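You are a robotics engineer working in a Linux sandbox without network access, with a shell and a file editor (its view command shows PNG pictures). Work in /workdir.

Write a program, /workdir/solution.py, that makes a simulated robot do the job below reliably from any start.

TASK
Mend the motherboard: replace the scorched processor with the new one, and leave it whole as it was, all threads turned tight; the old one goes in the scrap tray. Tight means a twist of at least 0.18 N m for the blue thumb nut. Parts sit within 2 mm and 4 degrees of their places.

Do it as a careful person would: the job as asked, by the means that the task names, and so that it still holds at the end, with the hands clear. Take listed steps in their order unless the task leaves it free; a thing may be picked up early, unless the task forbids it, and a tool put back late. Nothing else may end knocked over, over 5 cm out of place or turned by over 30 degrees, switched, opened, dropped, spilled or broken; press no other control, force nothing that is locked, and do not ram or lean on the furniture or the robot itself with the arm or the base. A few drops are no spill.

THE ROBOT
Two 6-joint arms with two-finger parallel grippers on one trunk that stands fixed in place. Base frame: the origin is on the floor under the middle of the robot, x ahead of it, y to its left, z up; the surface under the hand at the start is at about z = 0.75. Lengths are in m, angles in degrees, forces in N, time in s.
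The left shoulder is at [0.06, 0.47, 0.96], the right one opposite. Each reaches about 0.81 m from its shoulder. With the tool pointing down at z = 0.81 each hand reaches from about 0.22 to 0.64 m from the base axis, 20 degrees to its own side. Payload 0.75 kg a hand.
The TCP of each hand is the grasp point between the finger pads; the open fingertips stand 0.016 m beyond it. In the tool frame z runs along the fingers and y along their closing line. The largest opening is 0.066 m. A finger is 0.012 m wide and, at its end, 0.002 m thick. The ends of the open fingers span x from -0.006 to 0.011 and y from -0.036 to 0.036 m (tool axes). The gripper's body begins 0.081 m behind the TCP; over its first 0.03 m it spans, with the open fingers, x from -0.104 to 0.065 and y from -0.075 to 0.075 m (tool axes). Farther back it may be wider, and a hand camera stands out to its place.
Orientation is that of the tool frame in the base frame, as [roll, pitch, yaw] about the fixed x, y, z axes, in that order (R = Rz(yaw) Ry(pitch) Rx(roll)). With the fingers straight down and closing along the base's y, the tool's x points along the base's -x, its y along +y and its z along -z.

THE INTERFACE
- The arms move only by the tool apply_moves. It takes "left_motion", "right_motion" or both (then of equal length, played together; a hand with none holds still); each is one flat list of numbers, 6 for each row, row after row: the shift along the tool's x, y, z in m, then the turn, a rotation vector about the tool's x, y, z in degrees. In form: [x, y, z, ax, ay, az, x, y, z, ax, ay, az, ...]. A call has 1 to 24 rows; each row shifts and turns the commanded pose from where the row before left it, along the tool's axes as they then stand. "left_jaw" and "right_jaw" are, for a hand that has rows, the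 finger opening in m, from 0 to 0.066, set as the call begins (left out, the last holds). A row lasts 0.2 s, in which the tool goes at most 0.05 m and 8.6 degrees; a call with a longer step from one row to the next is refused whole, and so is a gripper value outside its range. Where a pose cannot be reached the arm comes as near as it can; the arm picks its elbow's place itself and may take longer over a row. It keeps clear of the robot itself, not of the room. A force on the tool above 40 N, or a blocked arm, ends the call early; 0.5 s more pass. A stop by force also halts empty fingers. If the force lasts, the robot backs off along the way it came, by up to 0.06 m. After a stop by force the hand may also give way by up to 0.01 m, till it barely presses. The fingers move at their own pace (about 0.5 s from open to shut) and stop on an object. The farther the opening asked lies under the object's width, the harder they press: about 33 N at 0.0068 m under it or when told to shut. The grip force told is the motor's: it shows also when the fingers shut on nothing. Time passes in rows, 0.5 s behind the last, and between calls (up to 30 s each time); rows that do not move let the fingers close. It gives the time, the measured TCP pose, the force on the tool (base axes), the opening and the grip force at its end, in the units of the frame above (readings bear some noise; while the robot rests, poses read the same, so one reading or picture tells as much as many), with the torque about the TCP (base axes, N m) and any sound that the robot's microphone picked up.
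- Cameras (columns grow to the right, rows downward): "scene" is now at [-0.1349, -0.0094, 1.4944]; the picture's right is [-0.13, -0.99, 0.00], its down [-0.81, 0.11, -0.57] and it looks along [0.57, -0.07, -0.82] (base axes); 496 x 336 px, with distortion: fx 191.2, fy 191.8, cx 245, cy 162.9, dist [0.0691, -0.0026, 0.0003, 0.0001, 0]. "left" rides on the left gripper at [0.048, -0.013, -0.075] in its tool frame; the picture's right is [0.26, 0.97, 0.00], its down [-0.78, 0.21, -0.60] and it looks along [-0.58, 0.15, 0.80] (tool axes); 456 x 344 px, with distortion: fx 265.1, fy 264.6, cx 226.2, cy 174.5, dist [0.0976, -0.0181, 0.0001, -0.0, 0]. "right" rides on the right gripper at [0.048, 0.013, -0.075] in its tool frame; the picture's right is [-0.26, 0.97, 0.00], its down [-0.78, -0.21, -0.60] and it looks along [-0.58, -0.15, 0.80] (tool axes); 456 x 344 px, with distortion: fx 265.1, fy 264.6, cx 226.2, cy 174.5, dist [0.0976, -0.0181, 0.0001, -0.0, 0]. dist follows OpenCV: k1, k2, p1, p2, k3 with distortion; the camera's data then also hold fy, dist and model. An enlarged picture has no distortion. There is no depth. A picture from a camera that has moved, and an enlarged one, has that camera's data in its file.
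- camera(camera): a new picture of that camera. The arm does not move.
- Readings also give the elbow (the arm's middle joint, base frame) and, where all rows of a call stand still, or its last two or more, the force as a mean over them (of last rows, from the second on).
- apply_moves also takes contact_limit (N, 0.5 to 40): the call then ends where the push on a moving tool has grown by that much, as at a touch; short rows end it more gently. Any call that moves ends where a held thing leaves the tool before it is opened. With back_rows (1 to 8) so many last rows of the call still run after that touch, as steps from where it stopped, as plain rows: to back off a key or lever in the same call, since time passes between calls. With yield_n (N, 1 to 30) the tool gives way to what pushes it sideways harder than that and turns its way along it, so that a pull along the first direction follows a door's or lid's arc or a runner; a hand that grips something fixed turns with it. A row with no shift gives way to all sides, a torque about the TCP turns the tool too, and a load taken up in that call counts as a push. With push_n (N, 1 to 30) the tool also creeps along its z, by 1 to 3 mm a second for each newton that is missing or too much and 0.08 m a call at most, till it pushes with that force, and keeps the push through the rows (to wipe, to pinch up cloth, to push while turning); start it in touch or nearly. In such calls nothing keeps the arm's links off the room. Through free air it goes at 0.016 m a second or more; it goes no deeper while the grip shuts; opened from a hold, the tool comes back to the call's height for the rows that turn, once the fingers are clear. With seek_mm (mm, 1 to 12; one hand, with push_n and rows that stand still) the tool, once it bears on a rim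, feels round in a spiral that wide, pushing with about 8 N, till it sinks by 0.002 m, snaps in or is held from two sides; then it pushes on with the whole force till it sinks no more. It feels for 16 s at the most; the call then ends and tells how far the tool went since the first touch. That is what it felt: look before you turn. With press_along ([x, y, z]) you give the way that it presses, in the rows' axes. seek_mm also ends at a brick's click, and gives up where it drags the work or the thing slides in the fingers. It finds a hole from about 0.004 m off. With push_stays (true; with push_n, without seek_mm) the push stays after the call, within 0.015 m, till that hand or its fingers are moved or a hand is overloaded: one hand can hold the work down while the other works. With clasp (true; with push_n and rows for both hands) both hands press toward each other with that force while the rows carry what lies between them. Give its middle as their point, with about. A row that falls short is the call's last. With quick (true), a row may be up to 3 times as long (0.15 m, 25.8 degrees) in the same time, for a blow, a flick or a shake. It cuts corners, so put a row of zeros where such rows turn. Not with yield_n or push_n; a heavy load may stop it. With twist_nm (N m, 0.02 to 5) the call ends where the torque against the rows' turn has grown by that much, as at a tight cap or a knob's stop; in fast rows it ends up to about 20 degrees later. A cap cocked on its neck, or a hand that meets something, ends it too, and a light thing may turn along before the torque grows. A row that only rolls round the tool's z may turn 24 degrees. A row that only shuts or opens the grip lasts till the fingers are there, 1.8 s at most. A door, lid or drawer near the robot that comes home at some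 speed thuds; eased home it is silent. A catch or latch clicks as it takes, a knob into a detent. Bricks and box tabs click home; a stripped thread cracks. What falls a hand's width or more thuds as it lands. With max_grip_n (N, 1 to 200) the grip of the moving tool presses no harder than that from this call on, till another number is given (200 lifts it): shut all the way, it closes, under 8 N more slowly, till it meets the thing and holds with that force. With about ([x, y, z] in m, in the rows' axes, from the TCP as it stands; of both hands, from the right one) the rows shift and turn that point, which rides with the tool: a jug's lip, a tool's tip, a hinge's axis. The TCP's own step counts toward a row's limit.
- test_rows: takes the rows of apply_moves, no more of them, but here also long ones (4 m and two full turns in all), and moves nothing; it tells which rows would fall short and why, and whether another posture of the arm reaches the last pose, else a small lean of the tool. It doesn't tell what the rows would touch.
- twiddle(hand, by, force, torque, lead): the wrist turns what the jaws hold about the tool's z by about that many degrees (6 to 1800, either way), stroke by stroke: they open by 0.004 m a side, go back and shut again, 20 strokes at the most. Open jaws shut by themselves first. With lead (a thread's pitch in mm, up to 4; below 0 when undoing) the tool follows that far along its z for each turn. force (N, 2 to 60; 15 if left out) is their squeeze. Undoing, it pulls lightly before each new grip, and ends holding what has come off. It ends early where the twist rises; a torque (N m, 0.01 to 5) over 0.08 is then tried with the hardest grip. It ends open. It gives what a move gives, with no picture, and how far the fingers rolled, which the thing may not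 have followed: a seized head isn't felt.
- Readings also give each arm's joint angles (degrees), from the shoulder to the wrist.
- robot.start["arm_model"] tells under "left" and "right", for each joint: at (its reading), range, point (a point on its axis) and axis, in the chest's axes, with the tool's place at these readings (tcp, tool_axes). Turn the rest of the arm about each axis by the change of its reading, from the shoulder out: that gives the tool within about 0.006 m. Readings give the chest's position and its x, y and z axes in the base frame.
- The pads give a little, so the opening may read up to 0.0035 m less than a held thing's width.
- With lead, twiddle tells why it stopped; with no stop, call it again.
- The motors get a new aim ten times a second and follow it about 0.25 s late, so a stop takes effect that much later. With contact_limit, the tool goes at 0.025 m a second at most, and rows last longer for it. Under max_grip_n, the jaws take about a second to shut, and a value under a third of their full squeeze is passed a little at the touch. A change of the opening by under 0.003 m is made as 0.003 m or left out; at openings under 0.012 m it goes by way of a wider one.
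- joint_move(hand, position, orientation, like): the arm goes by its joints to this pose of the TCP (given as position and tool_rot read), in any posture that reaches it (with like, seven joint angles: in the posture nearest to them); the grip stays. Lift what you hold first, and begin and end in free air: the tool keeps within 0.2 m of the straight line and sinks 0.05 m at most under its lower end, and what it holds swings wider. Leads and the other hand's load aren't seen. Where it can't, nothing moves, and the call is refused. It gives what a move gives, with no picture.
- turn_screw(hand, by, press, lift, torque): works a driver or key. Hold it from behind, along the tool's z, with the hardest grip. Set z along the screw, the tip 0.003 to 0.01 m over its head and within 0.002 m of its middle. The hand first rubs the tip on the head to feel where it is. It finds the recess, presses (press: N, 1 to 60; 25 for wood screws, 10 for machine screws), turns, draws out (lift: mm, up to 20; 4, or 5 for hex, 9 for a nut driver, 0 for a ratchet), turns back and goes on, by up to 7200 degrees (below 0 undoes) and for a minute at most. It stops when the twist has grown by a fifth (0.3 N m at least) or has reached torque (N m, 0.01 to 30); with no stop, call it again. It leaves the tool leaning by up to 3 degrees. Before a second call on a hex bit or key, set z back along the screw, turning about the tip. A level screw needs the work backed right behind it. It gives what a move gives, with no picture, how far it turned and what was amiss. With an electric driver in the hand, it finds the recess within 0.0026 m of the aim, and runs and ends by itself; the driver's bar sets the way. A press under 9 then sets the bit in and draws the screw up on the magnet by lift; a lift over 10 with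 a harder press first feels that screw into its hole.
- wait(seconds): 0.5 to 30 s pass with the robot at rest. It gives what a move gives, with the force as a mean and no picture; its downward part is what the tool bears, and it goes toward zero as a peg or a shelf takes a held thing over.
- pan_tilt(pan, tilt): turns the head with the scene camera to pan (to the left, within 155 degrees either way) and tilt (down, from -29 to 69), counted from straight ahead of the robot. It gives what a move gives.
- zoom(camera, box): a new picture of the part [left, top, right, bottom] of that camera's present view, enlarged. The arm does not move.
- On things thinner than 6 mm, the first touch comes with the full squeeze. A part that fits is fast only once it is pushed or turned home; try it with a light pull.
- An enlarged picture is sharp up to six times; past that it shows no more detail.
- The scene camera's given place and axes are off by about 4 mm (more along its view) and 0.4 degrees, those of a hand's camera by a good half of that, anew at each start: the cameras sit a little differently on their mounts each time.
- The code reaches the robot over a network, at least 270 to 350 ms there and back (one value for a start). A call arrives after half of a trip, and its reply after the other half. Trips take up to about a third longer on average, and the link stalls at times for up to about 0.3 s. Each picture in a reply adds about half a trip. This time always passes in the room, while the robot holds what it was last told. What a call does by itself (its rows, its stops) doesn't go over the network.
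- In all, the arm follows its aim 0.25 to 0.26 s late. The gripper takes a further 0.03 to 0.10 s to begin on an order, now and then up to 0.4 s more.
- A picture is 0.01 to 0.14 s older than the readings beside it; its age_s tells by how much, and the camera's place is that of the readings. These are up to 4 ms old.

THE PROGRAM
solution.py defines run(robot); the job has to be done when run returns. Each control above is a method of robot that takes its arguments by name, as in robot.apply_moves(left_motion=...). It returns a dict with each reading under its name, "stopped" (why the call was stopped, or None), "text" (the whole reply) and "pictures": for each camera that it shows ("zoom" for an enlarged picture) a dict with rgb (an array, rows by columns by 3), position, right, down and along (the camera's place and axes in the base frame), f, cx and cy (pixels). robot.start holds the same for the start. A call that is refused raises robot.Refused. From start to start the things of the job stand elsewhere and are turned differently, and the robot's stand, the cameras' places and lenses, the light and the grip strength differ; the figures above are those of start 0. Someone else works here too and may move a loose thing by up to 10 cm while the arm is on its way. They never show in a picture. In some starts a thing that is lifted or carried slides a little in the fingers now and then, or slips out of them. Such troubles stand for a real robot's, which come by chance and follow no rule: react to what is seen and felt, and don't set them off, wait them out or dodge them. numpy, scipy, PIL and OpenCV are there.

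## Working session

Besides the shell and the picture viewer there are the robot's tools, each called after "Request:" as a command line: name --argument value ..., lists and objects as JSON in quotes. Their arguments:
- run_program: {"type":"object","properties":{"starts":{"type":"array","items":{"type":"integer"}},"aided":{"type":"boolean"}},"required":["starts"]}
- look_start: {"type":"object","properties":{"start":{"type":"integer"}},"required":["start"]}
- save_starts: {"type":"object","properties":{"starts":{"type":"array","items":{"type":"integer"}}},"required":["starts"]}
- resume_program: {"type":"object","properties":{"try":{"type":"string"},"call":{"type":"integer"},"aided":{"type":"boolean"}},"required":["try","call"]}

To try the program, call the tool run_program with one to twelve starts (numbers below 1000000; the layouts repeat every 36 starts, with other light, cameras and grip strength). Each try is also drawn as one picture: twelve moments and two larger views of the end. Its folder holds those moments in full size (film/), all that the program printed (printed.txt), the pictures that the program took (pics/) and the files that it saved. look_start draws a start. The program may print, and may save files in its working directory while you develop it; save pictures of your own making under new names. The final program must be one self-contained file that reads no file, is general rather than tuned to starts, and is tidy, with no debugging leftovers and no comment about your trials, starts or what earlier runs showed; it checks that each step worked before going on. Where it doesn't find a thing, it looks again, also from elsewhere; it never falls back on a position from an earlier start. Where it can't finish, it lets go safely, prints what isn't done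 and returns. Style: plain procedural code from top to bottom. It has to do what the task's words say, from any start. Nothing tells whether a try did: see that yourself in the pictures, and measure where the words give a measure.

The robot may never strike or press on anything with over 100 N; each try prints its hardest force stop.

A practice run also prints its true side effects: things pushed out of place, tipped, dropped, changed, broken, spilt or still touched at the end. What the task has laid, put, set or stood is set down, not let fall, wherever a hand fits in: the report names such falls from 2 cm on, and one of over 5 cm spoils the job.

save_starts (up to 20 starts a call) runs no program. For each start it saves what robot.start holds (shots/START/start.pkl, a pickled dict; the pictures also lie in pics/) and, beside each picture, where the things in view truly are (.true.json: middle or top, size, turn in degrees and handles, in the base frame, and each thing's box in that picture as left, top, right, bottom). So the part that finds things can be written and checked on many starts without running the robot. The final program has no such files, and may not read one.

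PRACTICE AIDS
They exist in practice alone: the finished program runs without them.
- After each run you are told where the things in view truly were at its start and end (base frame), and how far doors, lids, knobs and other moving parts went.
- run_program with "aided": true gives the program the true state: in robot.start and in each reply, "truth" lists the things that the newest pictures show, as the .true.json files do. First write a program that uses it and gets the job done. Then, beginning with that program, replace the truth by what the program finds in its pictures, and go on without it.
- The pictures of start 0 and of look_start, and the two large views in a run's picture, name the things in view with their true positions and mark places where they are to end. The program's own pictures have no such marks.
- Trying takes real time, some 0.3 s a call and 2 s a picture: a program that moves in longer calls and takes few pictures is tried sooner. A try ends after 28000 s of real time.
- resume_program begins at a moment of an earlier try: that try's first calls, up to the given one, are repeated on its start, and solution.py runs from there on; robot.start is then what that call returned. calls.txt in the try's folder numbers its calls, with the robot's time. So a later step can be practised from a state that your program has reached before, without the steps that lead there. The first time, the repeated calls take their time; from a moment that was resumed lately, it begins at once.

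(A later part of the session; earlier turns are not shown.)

```bash
cd /workdir && cat src/f_nuts.py src/g_job.py src/z_dev.py; cat ed.py tr.sh vw.py
```

```text
# ---------------------------------------------------------------- the thumb nuts

NUT_SEAT, NUT_GRASP, NUT_OPEN, PITCH, THREAD_TURNS = 0.786, 0.7935, 0.034, 0.001, 6
TWIST_ENOUGH, TWIST_MOST = 0.24, 0.33


def stud(world, nut, z):
    return transform(world["board"], (nut["end"] * STUD_X, 0, z))


def is_on_stud(world, nut):
    return norm(nut["pose"][:2, 3] - stud(world, nut, 0)[:2]) < 0.005


def stroke_plan(arm, point, leans=LEANS):
    """The lean for turning a nut at this point, and how far to either side the hand can then turn."""
    plans = []
    for lean in leans:
        half = 0.0
        while half < 148 * DEG and all(stretch(arm, hand_down(point, bearing(arm, point) + s * half, lean)) < 0.582
                                       for s in (-1, 1)):
            half += 5 * DEG
        plans.append((lean, half))
    return max(plans, key=lambda plan: plan[1] - abs(plan[0]) * 1.5 - 10 * (plan[1] == 0))


def swing(arm, axis, angle, climb=0.0, press=0.0, **options):
    """Turn the hand about the upright through `axis`, by the wrist alone unless it leans; returns how far."""
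    pivot, before = as_read(arm, pose(axis)), roll_of(arm, tool(arm))
    way, step = wrist_at(arm, arm["read"]) - pivot[:3, 3], 23 * DEG
    if way @ pivot[:3, 2] < np.cos(2.5 * DEG) * norm(way):
        way, step = pivot[:3, 2], 8 * DEG
    else:
        climb = 0.0
    count, goals = int(abs(angle) / step) + 1, [arm["joints"]] * (1 + 2 * ("jaw" in options))
    for share in np.arange(1, count + 1) / count:
        turn = pose(pivot[:3, 3], way / norm(way) * angle * share) @ pose(-pivot[:3, 3])
        goals.append(joints_for(arm, raised(turn @ arm["read"], climb * min(5 * share, 1)), goals[-1]))
    drive(arm, [q + dip(arm, press) for q in goals], free=False, quick=True, **options)
    return roll_of(arm, tool(arm)) - before


def take_nut(world, arm, point, roll, lean):
    """Shut the fingers on the nut on a stud, with the hand turned by `roll` from straight ahead."""
    grasp = hand_down(point, bearing(arm, point) + roll, lean)
    if not arm["adrift"] and norm(tool(arm)[:3, 3] - point) < 0.008:
        swing(arm, point, roll - roll_of(arm, tool(arm)), point[2] + 0.004 - tool(arm)[2, 3], jaw=NUT_OPEN)
    if arm["adrift"] or norm(tool(arm)[:3, 3] - point) > 0.014:
        if holds(arm):
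            let_go(arm)
        if tool(arm)[2, 3] < CARRY_Z - 0.015:
            rise(arm)
        travel(arm, raised(grasp, CARRY_Z - point[2]))
        set_jaw(arm, NUT_OPEN, 1)
        if not look(world, arm)["fixed"]:
            return False
        steer(arm, raised(grasp, 0.02), 0.0015, 3)
    if arm["adrift"] or not look(world, arm)["fixed"]:
        return False
    steer(arm, grasp, 0.0018, 3)
    set_jaw(arm, 0, 2)
    st(arm, world["board"], "shut")  # trace(
    return abs(arm["opening"] - NUT["widths"][0]) < 0.003


def unscrew(world, nut):
    """Undo a nut and set it on the mat; False if the fingers miss or lose it."""
    arm = nearer_arm(world, stud(world, nut, 0))
    lean, half = stroke_plan(arm, stud(world, nut, NUT_GRASP))
    trace("UNSCREW", arm["name"], lean / DEG, half / DEG, distance(arm, stud(world, nut, 0)))
    turns = (nut["pose"][2, 3] - NUT_SEAT) / PITCH
    while turns < 2 * THREAD_TURNS + 2:
        point = stud(world, nut, NUT_GRASP + 0.6 * PITCH * min(turns, THREAD_TURNS))
        if not take_nut(world, arm, point, -half, lean):
            return False
        turns += max(swing(arm, point, 2 * half), 20 * DEG) / (2 * np.pi)
        st(arm, world["board"], "turns %.2f" % turns)  # trace(
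        arm["grip"] = inv(level(stud(world, nut, STUD_TOP - 0.002), heading_of(tool(arm)))) @ tool(arm)
        if turns > THREAD_TURNS - 1.5 and probe(arm, -0.007) < -0.0025:
            rise(arm)
            return check_hold(world, arm, nut) and put_aside(world, arm, nut)
    raise RuntimeError("the %s does not come off" % nut["name"])


def take_off_stud(world, nut):
    survey(world)
    for _ in range(5):
        if not is_on_stud(world, nut) or unscrew(world, nut):
            return
        survey(world)
        find(world, nut)
    raise RuntimeError("the %s could not be gripped" % nut["name"])


def start_nut(world, arm, nut):
    """Set the held nut on its stud and turn it until the thread holds it."""
    top = stud(world, nut, STUD_TOP)
    arm["grip"] = level((0, 0, 0), -heading_of(arm["grip"])) @ arm["grip"]
    half = stroke_plan(arm, top, [np.arcsin(arm["grip"][0, 2])])[1]
    target = level(top - [0, 0, 0.0007], bearing(arm, top) + half)
    trace("START NUT", half / DEG)
    if half < 20 * DEG or not carry(world, arm, nut, target, 0.009):
        return False
    look(world, arm)
    if not land(world, arm, nut, target @ pose((0, 0.004, 0))):
        return False
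    on_top = transform(arm["read"] @ inv(arm["grip"]), (0, 0, 0))[2]
    for aim in aims_round(target):
        probe(arm, -0.004)
        if not land(world, arm, nut, aim):
            return False
        trace("sunk", (on_top - (arm["read"] @ inv(arm["grip"]))[2, 3]) * 1e3)
        if (arm["read"] @ inv(arm["grip"]))[2, 3] < on_top - 0.001:
            turned = swing(arm, top, -2 * half, press=0.004, twist_nm=0.15)
            st(arm, world["board"], "started %.0f" % (turned / DEG))  # trace(
            if probe(arm, -0.007) > -0.0025:
                return holds(arm)
            swing(arm, top, -turned)
    rise(arm)
    return False


def tighten(arm, point):
    """Turn on in small steps until the twist is high or the fingers slip; returns the twist that the nut bore."""
    pivot, twists = as_read(arm, pose(point)), [0.0]
    turn = pivot @ level((0, 0, 0), -2 * DEG) @ inv(pivot)
    while len(twists) < 12 and min(twists[-2:]) < TWIST_MOST:
        send(arm, [nudged(arm["aim"], gap(arm["read"], turn @ arm["read"]))])
        twists.append(arm["reply"][arm["name"] + "_ft_torque"][2])
    trace("twists", twists)
    return sorted(twists)[-2]


def run_down(world, arm, nut):
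    """Turn a nut down its thread until it is tight; True if it then sits on the strap."""
    lean, half = stroke_plan(arm, stud(world, nut, NUT_GRASP))
    turns = THREAD_TURNS
    while turns > -THREAD_TURNS:
        point = stud(world, nut, NUT_GRASP + 0.6 * PITCH * max(turns - 2, -2))
        if not take_nut(world, arm, point, half, lean):
            return False
        turns += min(swing(arm, point, -2 * half, twist_nm=0.13), -20 * DEG) / (2 * np.pi)
        st(arm, world["board"], "turns %.2f" % turns)  # trace(
        if (arm["reply"]["stopped"] or turns < -1) and take_nut(world, arm, point, 10 * DEG, lean):
            if tighten(arm, point) > TWIST_ENOUGH:
                let_go(arm)
                look(world, arm)
                nut["pose"] = level(stud(world, nut, NUT_SEAT), 0)
                return see(world, arm, nut) and nut["pose"][2, 3] < NUT_SEAT + 0.0025
    raise RuntimeError("the %s does not get tight" % nut["name"])


def screw_on(world, nut):
    for _ in range(7):
        survey(world)
        point = stud(world, nut, NUT_GRASP)
        arm = nearer_arm(world, point)
        find(world, nut)
        place = nut["pose"][:3, 3]
        if is_on_stud(world, nut):
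            take_off_stud(world, nut)
            continue
        taker = arm if distance(arm, place) < 0.58 else nearer_arm(world, place)
        lean = stroke_plan(taker, point if taker is arm else place)[0]
        nut["pose"] = min((facing_like(nut, nut["pose"], yaw) for yaw in np.arange(0, 360, 15) * DEG),
                          key=lambda T: strain(taker, T @ grip_on(nut, 0, lean)))
        for other in world["arms"]:
            if other is not taker:
                park(other)
        if pick(world, taker, nut, 0, lean) and taker is arm and start_nut(world, arm, nut):
            if run_down(world, arm, nut):
                return
        elif holds(taker):
            put_aside(world, taker, nut, arm)
    raise RuntimeError("the %s could not be screwed on" % nut["name"])


# ---------------------------------------------------------------- the job

CHIP_SEAT, SINK_SEAT = 0.7744, 0.779


def get_ready(world):
    for arm, side in zip(world["arms"], (1, -1)):
        for place in ((0.33, 0.4 * side, 0.93), (0.3, 0.3 * side, 0.9), (0.36, 0.5 * side, 0.95)):
            travel(arm, hand_down(place, 0))
            if calibrate_camera(arm):
                break
        park(arm)
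    find_board(world)
    for arm in world["arms"]:
        find_hand(world, arm)
        park(arm)
    parts = dict(near=dict(NUT, name="first thumb nut", end=-1, twin="far", at=(-STUD_X, 0, NUT_SEAT)),
                 far=dict(NUT, name="second thumb nut", end=1, twin="near", at=(STUD_X, 0, NUT_SEAT)),
                 sink=dict(SINK, name="heat sink", at=(0, 0, SINK_SEAT)),
                 old=dict(CHIP, name="scorched processor", scorched=True, at=(0, 0, CHIP_SEAT)),
                 new=dict(CHIP, name="new processor", scorched=False, at=(-0.22, 0.03, TABLE_Z)))
    world["things"] = {key: dict(part, pose=world["board"] @ pose(part["at"]), known=key != "new", failed=np.zeros(2))
                       for key, part in parts.items()}


def clear_off(world, thing):
    """Move the thing from the board to the mat, unless it lies there."""
    for _ in range(6):
        if not is_on_board(world, thing["pose"]) and thing["pose"][2, 3] < TABLE_Z + 0.007:
            return
        survey(world)
        find(world, thing)
        _, arm, side, lean = plan_grip(world, thing)
        for other in world["arms"]:
            if other is not arm:
                park(other)
        pick(world, arm, thing, side, lean)
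        if holds(arm):
            put_aside(world, arm, thing)
    raise RuntimeError("the %s could not be taken off" % thing["name"])


def remove_nuts(world):
    for key in ("near", "far"):
        take_off_stud(world, world["things"][key])
        clear_off(world, world["things"][key])


def remove_sink(world):
    clear_off(world, world["things"]["sink"])
    world["raised"] = FITTINGS
    survey(world, True)


def scrap_old(world):
    old = world["things"]["old"]

    def in_tray():
        arm = nearer_arm(world, world["tray"])
        return level(world["tray"], bearing(arm, world["tray"]))

    def lay_in(arm, target):
        if not set_down(world, arm, old, target):
            return False
        survey(world)
        return norm(old["pose"][:2, 3] - world["tray"][:2]) < 0.028

    bring(world, old, in_tray, lay_in)


def fit(world, thing, height, entry):
    bring(world, thing, lambda: raised(world["board"], height), lambda arm, seat: insert(world, arm, thing, seat, entry))


def fit_new(world):
    fit(world, world["things"]["new"], CHIP_SEAT, 0.0035)


def fit_sink(world):
    fit(world, world["things"]["sink"], SINK_SEAT, 0.011)
    world["raised"] = FITTINGS + COOLER


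def fit_nuts(world):
    for key in ("near", "far"):
        screw_on(world, world["things"][key])


STEPS = [(get_ready, "find the board"), (remove_nuts, "undo the thumb nuts"), (remove_sink, "take the heat sink off"),
         (scrap_old, "put the scorched processor in the tray"), (fit_new, "fit the new processor"),
         (fit_sink, "put the heat sink back"), (fit_nuts, "tighten the thumb nuts")]


def run(robot):
    world = dict(robot=robot)
    world["arms"] = [new_arm(world, name) for name in ("left", "right")]
    for done, (step, _) in enumerate(STEPS):
        try:
            step(world)
        except (RuntimeError, robot.Refused) as trouble:
            print("Stopped: %s. Not done: %s." % (trouble, "; ".join(words for _, words in STEPS[done:])))
            break
    for arm in world["arms"]:
        if holds(arm):
            touch_down(arm)
            let_go(arm)
        park(arm)


import pickle, os
np.set_printoptions(precision=2, suppress=True, linewidth=200)
KEPT = []
def fmt(x):
    if isinstance(x, np.ndarray) and x.shape == (6,):
        return "[%.1f %.1f %.1f|%.1f %.1f %.1f]" % (*x[:3] * 1e3, *x[3:] / DEG)
    if isinstance(x, np.ndarray) and x.shape == (4, 4):
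        return "<%.1f %.1f %.1f yaw %.1f tilt %.1f>" % (*x[:3, 3] * 1e3, yaw_of(x) / DEG, tilt_of(x) / DEG)
    if isinstance(x, float):
        return "%.4g" % x
    return str(x)
def trace(*a):
    with open("trace.txt", "a") as f:
        print(*map(fmt, a), file=f)
def keep(arm, view, world=None):
    os.makedirs("views", exist_ok=True)
    n = len(KEPT); KEPT.append(0)
    extra = {k: arm.get(k) for k in ("name", "mount", "opening", "read", "joints", "grip")} if arm else {}
    if world: extra.update(board=world["board"], raised=world["raised"])
    view = {k: v for k, v in view.items() if k in ("pic", "cam", "hidden", "drawn", "fixed", "board", "true")}
    pickle.dump({**view, **extra}, open("views/%03d.pkl" % n, "wb"))
    trace("view", n, arm and arm["reply"]["time_s"], view.get("fixed"))
def save_state(world, name="state.pkl"):
    strip = lambda d: {k: v for k, v in d.items() if k != "robot"}
    w = strip(world); w["arms"] = [strip(a) for a in world["arms"]]
    pickle.dump(w, open(name, "wb"))
def load_state(robot, name):
    w = pickle.load(open(name, "rb")); w["robot"] = robot
    for a in w["arms"]: a["robot"] = robot
    return w
def truth(world, *names):
    r = world["robot"].camera(camera="scene")
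    for t in r.get("truth", []):
        if any(n in t["name"] for n in names): trace("   truth", t["name"], t.get("centre"), t.get("yaw"), t.get("tilt"))
def brief(r):
    return " | ".join(l for l in r["text"].split("\n") if not any(k in l for k in ("elbow", "chest", "head pan", "joint angles")))
def st(a,B,tag=''):
    r=a['reply'];n=a['name']
    trace('  ',tag,'t',r['time_s'],(inv(B)@tool(a))[:3,3]*1e3,'aim-read',(inv(B)[:3,:3]@(a['aim']-a['read'])[:3,3])*1e3,'roll %.0f'%(a['joints'][5]/DEG),'F',r[n+'_ft_force'],r[n+'_ft_torque'],r[n+'_grip_width'],r[n+'_grip_force'],r['stopped'] or '',*[l for l in r['text'].split('\n') if 'sound' in l or 'hear' in l])
def zoom(a,box=(150,100,320,250)):
    pic=a['robot'].zoom(camera=a['name'],box=list(box))['pictures']['zoom']
    v=dict(pic=pic,cam=tool(a)@a['mount']@inv(a['stated'])@inv(a['read'])@stated_pose(pic),hidden=np.zeros(pic['rgb'].shape[:2],np.uint8));keep(a,v);return v
def odd(r):
    x=[l for l in r.get("text","").split("\n") if l and not l.startswith(("left","right","time_s","chest","head pan","stops so far"))]
    if x: trace("  NOTE", r.get("time_s"), " | ".join(x)[:300])
def dev_run(robot, state=None, first=0, last=99):
    import traceback
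    if state: world = load_state(robot, state)
    else:
        world = dict(robot=robot); world["arms"] = [new_arm(world, n) for n in ("left", "right")]
    if state:
        for t in world.get("things", {}).values():
            t.update(NUT if "nut" in t["name"] else SINK if "sink" in t["name"] else CHIP)
    for k, (step, words) in enumerate(STEPS):
        if first <= k <= last:
            save_state(world, "s%d.pkl" % k); trace("STEP", k, words, robot.wait(seconds=0.5)["time_s"])
            try: step(world)
            except Exception:
                trace(traceback.format_exc()); print("FAILED", words, traceback.format_exc().split("\n")[-2]); return
    for a in world["arms"]: park(a)
    save_state(world, "s%d.pkl" % (min(last, k) + 1)); trace("DONE")
def sub(f,a,b,n=1):
    f='/workdir/src/'+f
    s=open(f).read(); assert s.count(a)>=1,(f,a); open(f,'w').write(s.replace(a,b) if n==0 else s.replace(a,b,n))
def fn(f,name,new):
    import re
    f='/workdir/src/'+f
    s=open(f).read(); m=re.search(r'^def %s\(.*?(?=^\n\n|\Z)'%name,s,re.S|re.M); assert m,name
    open(f,'w').write(s[:m.start()]+new.strip('\n')+'\n'+s[m.end():] if new else s[:m.start()]+s[m.end()+2:])
#!/bin/bash
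# tr.sh RUN [from-pattern] [n]
grep -v -E "^(steer|view|look|probe 0.0|crowding)" runs/$1/trace.txt | sed -n "/${2:-STEP 0}/,\$p" | sed -E 's/aim-read \[[^]]*\]//; s/ +/ /g; s/thumb nut/nut/; s/processor/cpu/; s/; the commanded pose.*//' | cut -c1-${W:-150} | head -${3:-60}
import sys,pickle,mont,cv2,numpy as np
def draw(v,sc,label='',marks=True,crop=None):
    im=np.ascontiguousarray(v['pic']['rgb'][:,:,::-1]);im=cv2.resize(im,None,fx=sc,fy=sc,interpolation=cv2.INTER_CUBIC if sc>1 else cv2.INTER_AREA)
    if marks:
        for p,f in v.get('drawn',[]):
            for q,c in((f,(0,255,0)),(p,(0,0,255))):
                for x in q: cv2.circle(im,tuple(int(round(t)) for t in np.clip((x+.5)*sc-.5,-1e4,1e4)),0 if sc<1.6 else 1,c,-1)
    if crop: im=np.ascontiguousarray(im[int(crop[1]*sc):int(crop[3]*sc),int(crop[0]*sc):int(crop[2]*sc)])
    cv2.putText(im,label,(3,12),0,0.45,(0,255,0),1);return im
if __name__=='__main__':
    d=sys.argv[1];cols=int(sys.argv[2]);sc=float(sys.argv[3]);out=[];crop=None;marks=True
    for n in sys.argv[4:]:
        if ',' in n: crop=[int(x) for x in n.split(',')];continue
        if n=='n': marks=False;continue
        out.append(draw(pickle.load(open(f'runs/{d}/views/{int(n):03d}.pkl','rb')),sc,n,marks,crop))
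    mont.mont(out,'pics/m1.png',cols,1)
```

```bash
cd /workdir && ls runs | tail -22; for r in runs/029* runs/028*; do echo $r $(grep "^probe -7" $r/trace.txt | awk '{print $4}'); done; for r in runs/029*; do echo $r $(grep -E "^view.*(True|False)|^(PICK|INSERT|SET|START|UNSC)" $r/trace.txt | awk '/^view/{printf "%s", substr($4,1,1)=="T"?"+":"-"; next}{printf " %s", substr($1,1,2) substr($2,1,1)}'); done
```

```text
026_start33
027_start33
028_start12
028_start33
029_start0
029_start1
029_start12
029_start15
029_start2
029_start21
029_start3
029_start6
030_start1
031_start1
032_start1
033_start21
034_start1
034_start21
035_start10
035_start24
035_start33
035_start4
runs/029_start0 -0.1 -0.2 -3.0 0.0 0.1 -5.8 0.0 0.1
runs/029_start1 -0.1 -0.1 -1.6 -4.9 -0.0 -0.1 -6.7
runs/029_start12 -0.1 -0.1 -5.3 -0.2 -0.3 -0.2 -0.1 -0.2 -0.0 -0.3 -0.2 -0.0 -0.3 -0.2 -3.8 -0.2 -0.2
runs/029_start15 -0.0 -0.1 -4.1 0.0 -0.1 -6.9 -0.2 0.1
runs/029_start2 -0.0 -0.0 -4.9 0.0 0.1 0.1 -0.1 -6.4 0.0 0.3
runs/029_start21 -0.1 -0.1 -0.2 -6.3 0.0
runs/029_start3 -0.0 0.0 -8.6 -0.2 -0.2 -8.6 -0.0 -0.6
runs/029_start6 0.0 -0.1 0.0 0.0 0.0 -0.1 -5.4 0.1 -0.1 -6.9 -25.4 -0.0 0.0
runs/028_start12 -0.1 -0.1 -0.1 -9.0
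runs/028_start33 -0.2 -0.1 -0.1 -8.9 -0.0 0.1 -0.0 -5.4 -0.0 -0.0
runs/029_start0 ++ UNl+++++++++++ SED+ UNr+++++++++ SED-++ PIh+ SED+++ PIs+ SED--- PIn- INn+++++++ PIh+ INh++++++ PIf+ STN++++++++++++++++++ PIs- STN+++++++++++++++++
runs/029_start1 ++ UNr++++++++++ SED+ UNr+++++++++ SED-++ PIh+ SED+++ PIs+ SED--- PIn- SED+++ PIn-++ PIn+ SED+++ PIn-++ PIn+ SED+++ PIn-++ PIn+ SED+++ PIn-++ PIn+ SED+
runs/029_start12 ++ UNl+++++++++ SED+ UNr+++++++++++++++++++++++ SED+++ PIh+ SED-++ PIs+++ PIs+ SED-++ PIn- INn--++++++-- PIh- INh-++++++++ PIf+ STN+++++++++++++++++++ PIs+ STN++++++++++++++
runs/029_start15 ++ UNl+++++++++ SED+ UNr+++++++++ SED+++ PIh+ SED+++ PIs+ SED-++ PIn- SED--- PIn--- PIn--- PIn- INn+++++++++++ PIh+ INh++++++ PIf+ STN++++++++++++++++++++++ PIs+ STN++++++++++++++++
runs/029_start2 ++ UNl+++++++++ SED+ UNl++++++++++++++++++ SED+++ PIh+ SED+++ PIs+ SED-++ PIs- SED--- PIn- INn++++-- PIh+ INh++++++ PIh+ INh++++++ PIf+ STN+++++++++++++++++++ PIs- STN+++++++++++++++++++++++++++++
runs/029_start21 ++ UNl+++++++++++++++ SED+ UNl+++++++++++++++++++ UNl++++ UNl++++ UNl++++ UNl++++
runs/029_start3 ++ UNl+++++++++ SED+ UNr+++++++++ SED-++ PIh+ SED-++ PIs+ SED-++ PIn- INn++++++ PIh+ INh+++++++ PIf+ STN+++++++++++++++++++ PIs- STN+++++++++++++++++++++
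runs/029_start6 ++ UNr+++++++++++++++++++++++++ SED+ UNr+++++++++ SED+++ PIh+ SED+++ PIs+ SED--- PIn- SED+++ PIn+ INn++++++ PIh- INh-++++++ PIf- STN++++++++++ SED+++ PIf- STN+++++++++++++++++++++++++++++++++++++++ PIs+ STN++++++++++++++
```

```bash
cd /workdir && sed -n '/STEP 3/,/STEP 5/p' runs/029_start12/trace.txt | grep -v -E "^(steer|probe|crowding)" | sed -E 's/ +/ /g; s/processor/cpu/' | cut -c1-170 | grep -v "^view.*None" | head -80
```

```text
STEP 3 put the scorched cpu in the tray 763
look 450 [-1.3 -1.1 -0.1|-0.1 0.0 -0.1]
view 63 770.5 True
view 64 770.5 True
see scorched cpu 0.9662 <424.3 28.2 775.4 yaw -65.0 tilt 1.2> board <-0.6 -0.3 775.4 yaw -0.3 tilt 1.2> hand [-28.92 1.06 76.38]
BRING scorched cpu 22.94 1.447 0.07745 True
PICK scorched cpu right 0 -16
see scorched cpu 0.98 <431.4 23.4 772.7 yaw -67.8 tilt 0.6> board <6.8 4.1 772.7 yaw -3.1 tilt 0.6> hand [-13.08 8.61 27.45]
look 281 [-5.5 4.8 2.6|-0.5 0.8 2.8]
view 66 796.2 True
see scorched cpu 1 <425.1 27.7 774.7 yaw -64.8 tilt 0.3> board <0.2 0.2 774.7 yaw -0.1 tilt 0.3> hand [-1.81 3.64 14.49]
see scorched cpu 1 <425.3 27.4 775.2 yaw -65.0 tilt 0.2> board <0.5 0.2 775.2 yaw -0.3 tilt 0.2> hand [ 2.75 3.33 -2.68]
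look 449 [0.0 -0.2 0.2|0.0 -0.1 -0.0]
view 71 827.7 True
view 72 827.7 True
see scorched cpu 0.9595 <424.0 28.0 775.7 yaw -65.1 tilt 1.1> board <-0.5 -0.7 775.7 yaw -0.4 tilt 1.1> hand [-30.23 -0.86 76.24]
BRING scorched cpu 76.65 61.35 0.07745 True
PICK scorched cpu right 0 -13
see scorched cpu 1 <425.1 28.2 776.0 yaw -65.0 tilt 0.5> board <-0.3 0.4 776.0 yaw -0.3 tilt 0.5> hand [-3.98 3.78 23.88]
look 283 [-0.2 -0.0 -0.4|-0.0 0.0 -0.0]
view 74 852.8 True
see scorched cpu 0.976 <425.1 27.7 774.9 yaw -64.9 tilt 0.6> board <0.2 0.2 774.9 yaw -0.2 tilt 0.6> hand [-2.67 3.65 18.05]
see scorched cpu 0.9459 <425.4 27.8 774.9 yaw -64.9 tilt 0.9> board <0.2 0.4 774.9 yaw -0.2 tilt 0.9> hand [ 1.79 1.07 -3.2 ]
 shut t 865.4 [ 1.61 -0.26 771.78] aim-read [-3.95 5.48 16.95] roll 111 F [13.3, 13.9, -0.5] [-0.03, 0.16, -0.01] 0.0363 33.3 
see scorched cpu 0.9115 <421.9 22.9 833.0 yaw -64.8 tilt 0.9> board <3.1 -4.7 833.0 yaw -0.1 tilt 0.9> hand [ 1.93 0.06 -3.25]
SET DOWN scorched cpu <479.6 -211.0 754.0 yaw 31.7 tilt 0.0>
view 78 878 False
see scorched cpu 0.9912 <478.7 -215.1 771.2 yaw 31.9 tilt 0.8> board <242.6 -55.1 771.2 yaw 96.6 tilt 0.8> hand [ 1.86 0.09 -3.18]
see scorched cpu 0.9912 <479.9 -212.9 760.0 yaw 32.1 tilt 1.0> board <241.2 -53.1 760.0 yaw 96.8 tilt 1.0> hand [ 1.86 0.08 -3.15]
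STEP 4 fit the new cpu 900.5
look 151 [-12.3 1.0 1.0|-0.1 0.1 -0.3]
view 86 907 True
view 87 907 True
see new cpu 0.8563 <400.4 208.0 757.9 yaw 104.5 tilt 1.2> board <-173.4 54.8 757.9 yaw 169.2 tilt 1.2> hand [-11.16 8.32 93.65]
BRING new cpu 4.035 0.7546 2.974 True
PICK new cpu left 0 4
see new cpu 1 <401.5 205.3 757.8 yaw 104.5 tilt 0.7> board <-170.5 54.8 757.8 yaw 169.2 tilt 0.7> hand [ 6.03 -0.64 30.17]
view 89 922.6 False
see new cpu 1 <401.2 205.2 757.8 yaw 104.5 tilt 0.8> board <-170.5 54.4 757.8 yaw 169.2 tilt 0.8> hand [ 0.63 1.25 17.67]
see new cpu 0.9662 <401.4 205.0 757.6 yaw 104.5 tilt 1.4> board <-170.3 54.5 757.6 yaw 169.2 tilt 1.4> hand [-0.37 -0.04 0.66]
 shut t 938.5 [-169.16 54.83 758.14] aim-read [3.7 2.58 8.25] roll 144 F [2.6, -2.5, 0.3] [0.08, 0.25, 0.04] 0.0363 32.7 
see new cpu 0.9741 <401.1 206.2 838.0 yaw 104.4 tilt 1.0> board <-171.5 54.7 838.0 yaw 169.1 tilt 1.0> hand [-1.11 0.12 0.18]
INSERT new cpu
view 93 952.6 False
see new cpu 0.9483 <425.2 28.3 795.8 yaw -64.7 tilt 1.0> board <-0.3 0.5 795.8 yaw 0.0 tilt 1.0> hand [-0.92 0.09 -0.02]
view 95 959.4 False
look 75 [13.5 1.6 -2.4|-0.0 -0.3 0.2]
view 96 968.7 True
see new cpu 0.9658 <439.3 28.5 777.0 yaw -64.4 tilt 0.2> board <5.5 13.3 777.0 yaw 0.3 tilt 0.2> hand [-0.96 0.08 0.04]
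look 98 [0.8 -1.4 0.4|0.0 0.2 -0.0]
view 98 984.5 True
see new cpu 0.8632 <426.2 25.1 778.0 yaw -64.6 tilt 0.2> board <3.0 0.1 778.0 yaw 0.1 tilt 0.2> hand [-0.94 0.07 -0.09]
look 96 [0.0 -0.1 0.3|0.0 0.1 0.1]
view 100 999.5 True
see new cpu 0.906 <427.6 26.1 779.2 yaw -64.8 tilt 0.9> board <2.7 1.8 779.2 yaw -0.1 tilt 0.9> hand [-1.03 0.06 0.08]
look 106 [-0.6 0.3 -0.9|0.1 -0.0 0.1]
view 102 1015 True
see new cpu 0.8103 <424.5 29.2 776.2 yaw -64.7 tilt 1.1> board <-1.4 0.2 776.2 yaw 0.0 tilt 1.1> hand [-0.94 0.08 -0.1 ]
look 105 [0.1 -0.1 0.3|0.0 0.0 -0.0]
view 104 1030 True
see new cpu 0.8983 <424.6 27.9 774.1 yaw -64.7 tilt 0.5> board <-0.2 -0.2 774.1 yaw 0.0 tilt 0.5> hand [-1.52 0.19 0.8 ]
see new cpu 0.9417 <425.1 27.9 774.4 yaw -64.7 tilt 0.4> board <0.0 0.2 774.4 yaw 0.0 tilt 0.4> hand [-1.46 0.16 0.72]
look 161 [-0.0 0.5 0.9|0.1 0.3 -0.1]
view 107 1040 True
see new cpu 0.973 <424.7 28.3 774.7 yaw -64.5 tilt 0.3> board <-0.5 0.1 774.7 yaw 0.2 tilt 0.3> hand [ 3.87 -1.46 21.07]
STEP 5 put the heat sink back 1042
```

```bash
cd /workdir && cat bm.py; python3 bm.py 029_start12; ls runs/029_start12; grep -n "^look" runs/029_start12/trace.txt | awk '{s=$3; gsub(/\[/,"",s); if (s>2.5||s<-2.5||$4>2.5||$4<-2.5) print}'; python3 vw.py 029_start12 3 1 63 66 71 86 93 96
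```

```text
import pickle,glob,sys,numpy as np
from lib import *
for run in sys.argv[1:]:
    last=None;out=[]
    T=[l.split() for l in open('runs/%s/trace.txt'%run) if l.startswith('view')];t=0
    for f,l in zip(sorted(glob.glob('runs/%s/views/*.pkl'%run)),T):
        if l[2]!='None': t=l[2]; continue
        v=pickle.load(open(f,'rb'))
        if 'board' in v:
            if last is not None and norm(gap(last,v['board'])*[1,1,1,0,0,0.1])>0.0006: g=gap(last,v['board']); out.append('t%s:(%.1f,%.1f,%.1fd)'%(t,g[0]*1e3,g[1]*1e3,g[5]/DEG))
            last=v['board']
    print(run,*out)
029_start12
calls.txt
film
film.png
pics
printed.txt
s0.pkl
s1.pkl
s2.pkl
s3.pkl
s4.pkl
s5.pkl
s6.pkl
s7.pkl
solution.py
trace.txt
views
3:look 501 [-1.5 6.3 0.6|1.7 -0.1 -2.0]
11:look 228 [-1.0 1.7 -1.2|-0.2 0.1 -0.2]
15:look 182 [-0.2 -0.3 -0.1|0.1 -0.1 -0.1]
20:look 131 [-0.1 0.0 -0.2|-0.1 -0.2 -0.1]
29:look 115 [-0.2 0.3 -0.2|0.0 -0.1 -0.1]
34:look 129 [-0.1 -0.1 -0.0|-0.1 0.0 0.1]
52:look 100 [-0.2 -0.1 -0.2|0.0 -0.1 0.0]
83:look 170 [-0.0 -0.3 -0.1|0.1 -0.1 -0.2]
88:look 161 [-0.1 -0.2 -0.6|0.2 0.1 0.1]
93:look 155 [-0.0 0.2 0.4|0.0 -0.0 0.0]
99:look 157 [-0.0 0.0 -0.4|0.0 0.1 -0.0]
137:look 154 [-0.3 0.1 -0.1|0.0 0.1 0.2]
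144:look 174 [-0.2 2.4 2.5|-0.6 0.9 0.6]
160:look 179 [-0.3 2.9 2.3|-0.6 0.9 1.0]
175:look 164 [-0.2 0.3 0.5|-0.0 -0.0 0.1]
183:look 175 [-0.1 3.1 2.2|-0.6 0.8 1.0]
199:look 164 [0.3 4.4 2.3|-0.5 0.7 1.3]
244:look 29 [2.5 -3.7 0.0|-0.0 0.0 -1.2]
259:look 302 [2.5 6.5 1.5|0.3 -0.0 4.7]
303:look 450 [-1.3 -1.1 -0.1|-0.1 0.0 -0.1]
316:look 281 [-5.5 4.8 2.6|-0.5 0.8 2.8]
342:look 283 [-0.2 -0.0 -0.4|-0.0 0.0 -0.0]
374:look 151 [-12.3 1.0 1.0|-0.1 0.1 -0.3]
451:look 106 [-0.6 0.3 -0.9|0.1 -0.0 0.1]
471:look 161 [-0.0 0.5 0.9|0.1 0.3 -0.1]
518:look 30 [-0.4 0.6 0.0|0.1 -0.1 0.1]
553:look 76 [-0.4 -0.1 -0.1|-0.0 -0.1 0.1]
569:look 623 [-11.9 -6.0 0.2|-0.5 -0.2 -0.1]
596:look 220 [5.4 5.7 -0.7|-0.1 -0.3 0.5]
611:look 181 [-0.1 -0.4 -0.1|-0.2 0.0 -0.0]
620:look 177 [-0.0 0.0 -0.2|0.2 -0.0 -0.0]
627:look 164 [-0.0 0.6 0.0|0.1 0.1 0.1]
643:look 175 [-1.3 1.4 -0.5|-0.1 0.1 0.1]
649:look 171 [-0.2 0.2 -0.4|-0.0 0.0 -0.1]
659:look 170 [-0.9 0.7 -0.3|-0.0 0.2 -0.1]
675:look 173 [-0.0 0.1 -0.0|0.1 0.0 0.0]
690:look 222 [-0.0 0.0 -0.2|-0.1 0.1 -0.1]
696:look 208 [11.2 -5.9 -0.3|-0.1 -1.3 -0.9]
708:look 62 [-0.4 -1.2 -1.4|-0.0 -0.2 -0.2]
724:look 150 [-8.5 7.9 1.8|-0.0 0.8 1.1]
751:look 109 [-0.2 0.0 0.0|-0.1 -0.0 0.1]
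765:look 97 [-0.0 -0.2 -0.3|-0.0 -0.0 -0.1]
781:look 91 [-0.4 0.2 -0.2|0.2 0.2 0.1]
792:look 81 [-0.0 0.0 -0.3|0.1 0.0 -0.1]
```

View /workdir/pics/m1.png

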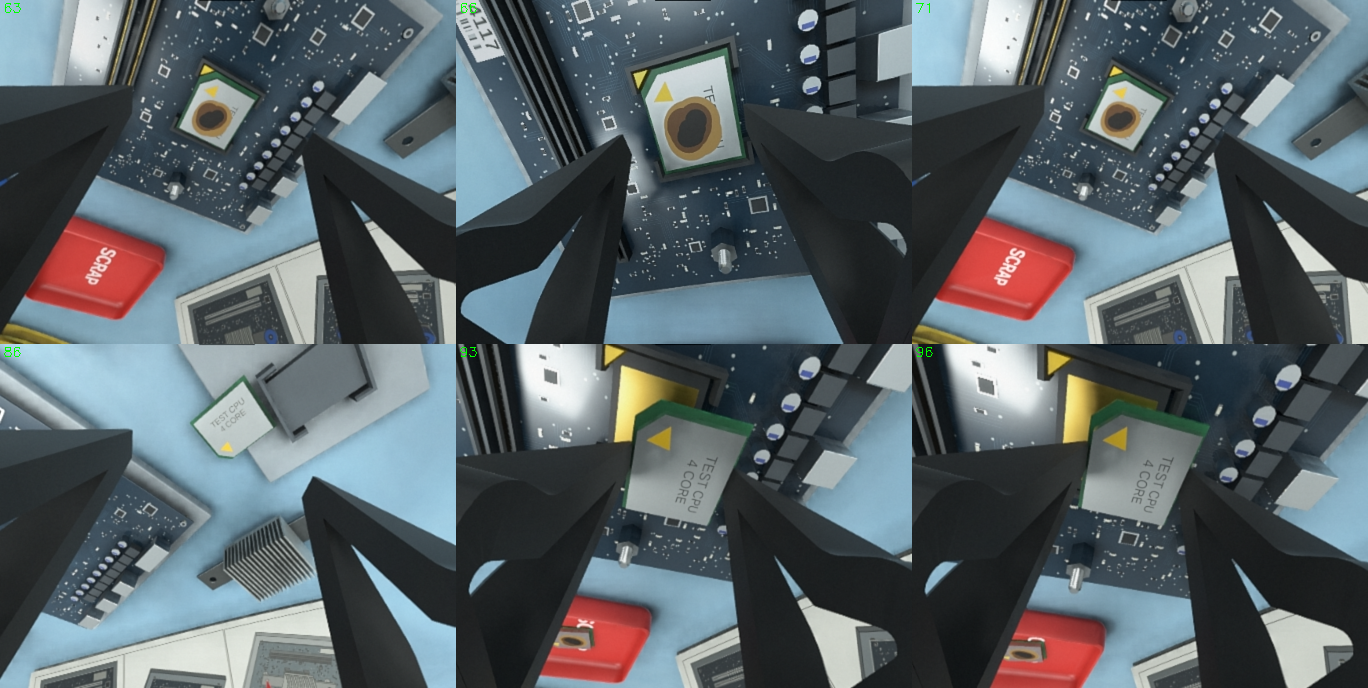

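```bash
cd /workdir && for r in runs/029* runs/028*33; do echo $r $(grep -m1 " shut" $r/trace.txt | awk '{print $NF}') $(grep -E "^(twists|UNSCREW)" $r/trace.txt | cut -c1-90); done
```

```text
runs/029_start0 32.8 UNSCREW left 4 115 0.5747 UNSCREW right -1.18 150 0.555 twists [0.0, 0.2, 0.15, 0.07, 0.17, 0.23, 0.28, 0.31, 0.43, 0.48] twists [0.0, 0.04, 0.09, 0.07, 0.11, 0.07, 0.02, 0.11, 0.03, 0.05, 0.03, 0.11] twists [0.0, 0.18, 0.22, 0.27, 0.11, 0.13, 0.26, 0.23, 0.35, 0.46]
runs/029_start1 32.7 UNSCREW right -1.18 150 0.5707 UNSCREW right -1.18 150 0.498
runs/029_start12 33 UNSCREW left -1.18 150 0.5098 UNSCREW right 13 75 0.5886 twists [0.0, 0.0, -0.01, 0.03, 0.14, 0.02, 0.0, 0.09, 0.02, 0.02, 0.02, -0.01] twists [0.0, 0.28, 0.26, 0.24, 0.2, 0.13, 0.19, 0.24, 0.3, 0.38, 0.44] twists [0.0, 0.18, 0.24, 0.24, 0.29, 0.31, 0.31, 0.37, 0.39]
runs/029_start15 33.1 UNSCREW left -1.18 150 0.5301 UNSCREW right -1.18 150 0.5364 twists [0.0, -0.01, 0.12, 0.0, 0.0, 0.01, -0.02, 0.03, 0.01, 0.02, 0.13, 0.09] twists [0.0, 0.0, 0.09, 0.06, 0.01, 0.03, -0.01, 0.03, 0.0, 0.02, 0.0, 0.01] twists [0.0, 0.17, 0.19, 0.28, 0.23, 0.34, 0.28, 0.41, 0.3, 0.4, 0.39] twists [0.0, 0.07, 0.07, 0.12, -0.01, 0.08, 0.09, 0.11, 0.02, 0.01, 0.03, 0.08] twists [0.0, 0.3, 0.35, 0.38]
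runs/029_start2 33 UNSCREW left -1.18 150 0.4588 UNSCREW left 19 65 0.5847 twists [0.0, 0.06, 0.13, 0.12, 0.1, 0.09, 0.13, 0.11, 0.2, 0.12, 0.12, 0.17] twists [0.0, 0.24, 0.21, 0.2, 0.17, 0.15, 0.16, 0.26, 0.3, 0.38, 0.4] twists [0.0, 0.02, -0.01, 0.01, 0.0, -0.03, -0.02, 0.0, -0.02, -0.01, -0.01, 0.01] twists [0.0, 0.05, 0.02, 0.04, 0.05, 0.04, -0.01, -0.02, 0.0, -0.01, -0.02, 0.02] twists [0.0, 0.28, 0.37, 0.32, 0.32, 0.27, 0.21, 0.22, 0.2, 0.15, 0.11, 0.16]
runs/029_start21 32.3 UNSCREW left 10 80 0.5925 UNSCREW left 22 60 0.6297 UNSCREW left 19 55 0.6297 UNSCREW left 22 60 0.6297 UNSCREW left 25 65 0.6297 UNSCREW left 19 60 0.6297
runs/029_start3 33.2 UNSCREW left -1.18 150 0.5267 UNSCREW right -1.18 150 0.504 twists [0.0, 0.01, 0.04, -0.04, -0.07, -0.02, 0.01, -0.03, 0.01, 0.04, 0.03, 0.0] twists [0.0, 0.16, 0.2, 0.39, 0.36] twists [0.0, 0.03, -0.01, 0.05, 0.05, 0.01, 0.03, 0.09, -0.01, 0.1, 0.03, 0.03] twists [0.0, 0.06, 0.06, 0.06, 0.09, 0.02, 0.08, -0.03, 0.01, 0.02, 0.08, -0.02] twists [0.0, 0.14, 0.25, 0.39, 0.35]
runs/029_start6 32.6 UNSCREW right 25 45 0.632 UNSCREW right -1.18 150 0.527 twists [0.0, 0.06, 0.01, -0.02, 0.0, 0.01, 0.04, 0.02, 0.04, 0.06, -0.01, 0.06] twists [0.0, 0.17, 0.12, 0.04, 0.14, 0.17, 0.28, 0.31, 0.38, 0.39] twists [0.0, 0.16, 0.09, 0.1, 0.19, 0.2, 0.3, 0.34, 0.51]
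runs/028_start33 33.1 UNSCREW left -1.18 150 0.4716 UNSCREW left -1.18 150 0.5297 twists [0.0, 0.09, 0.19, 0.2, 0.26, 0.25, 0.35, 0.36, 0.32] twists [0.0, 0.23, 0.36, 0.43, 0.46]
```

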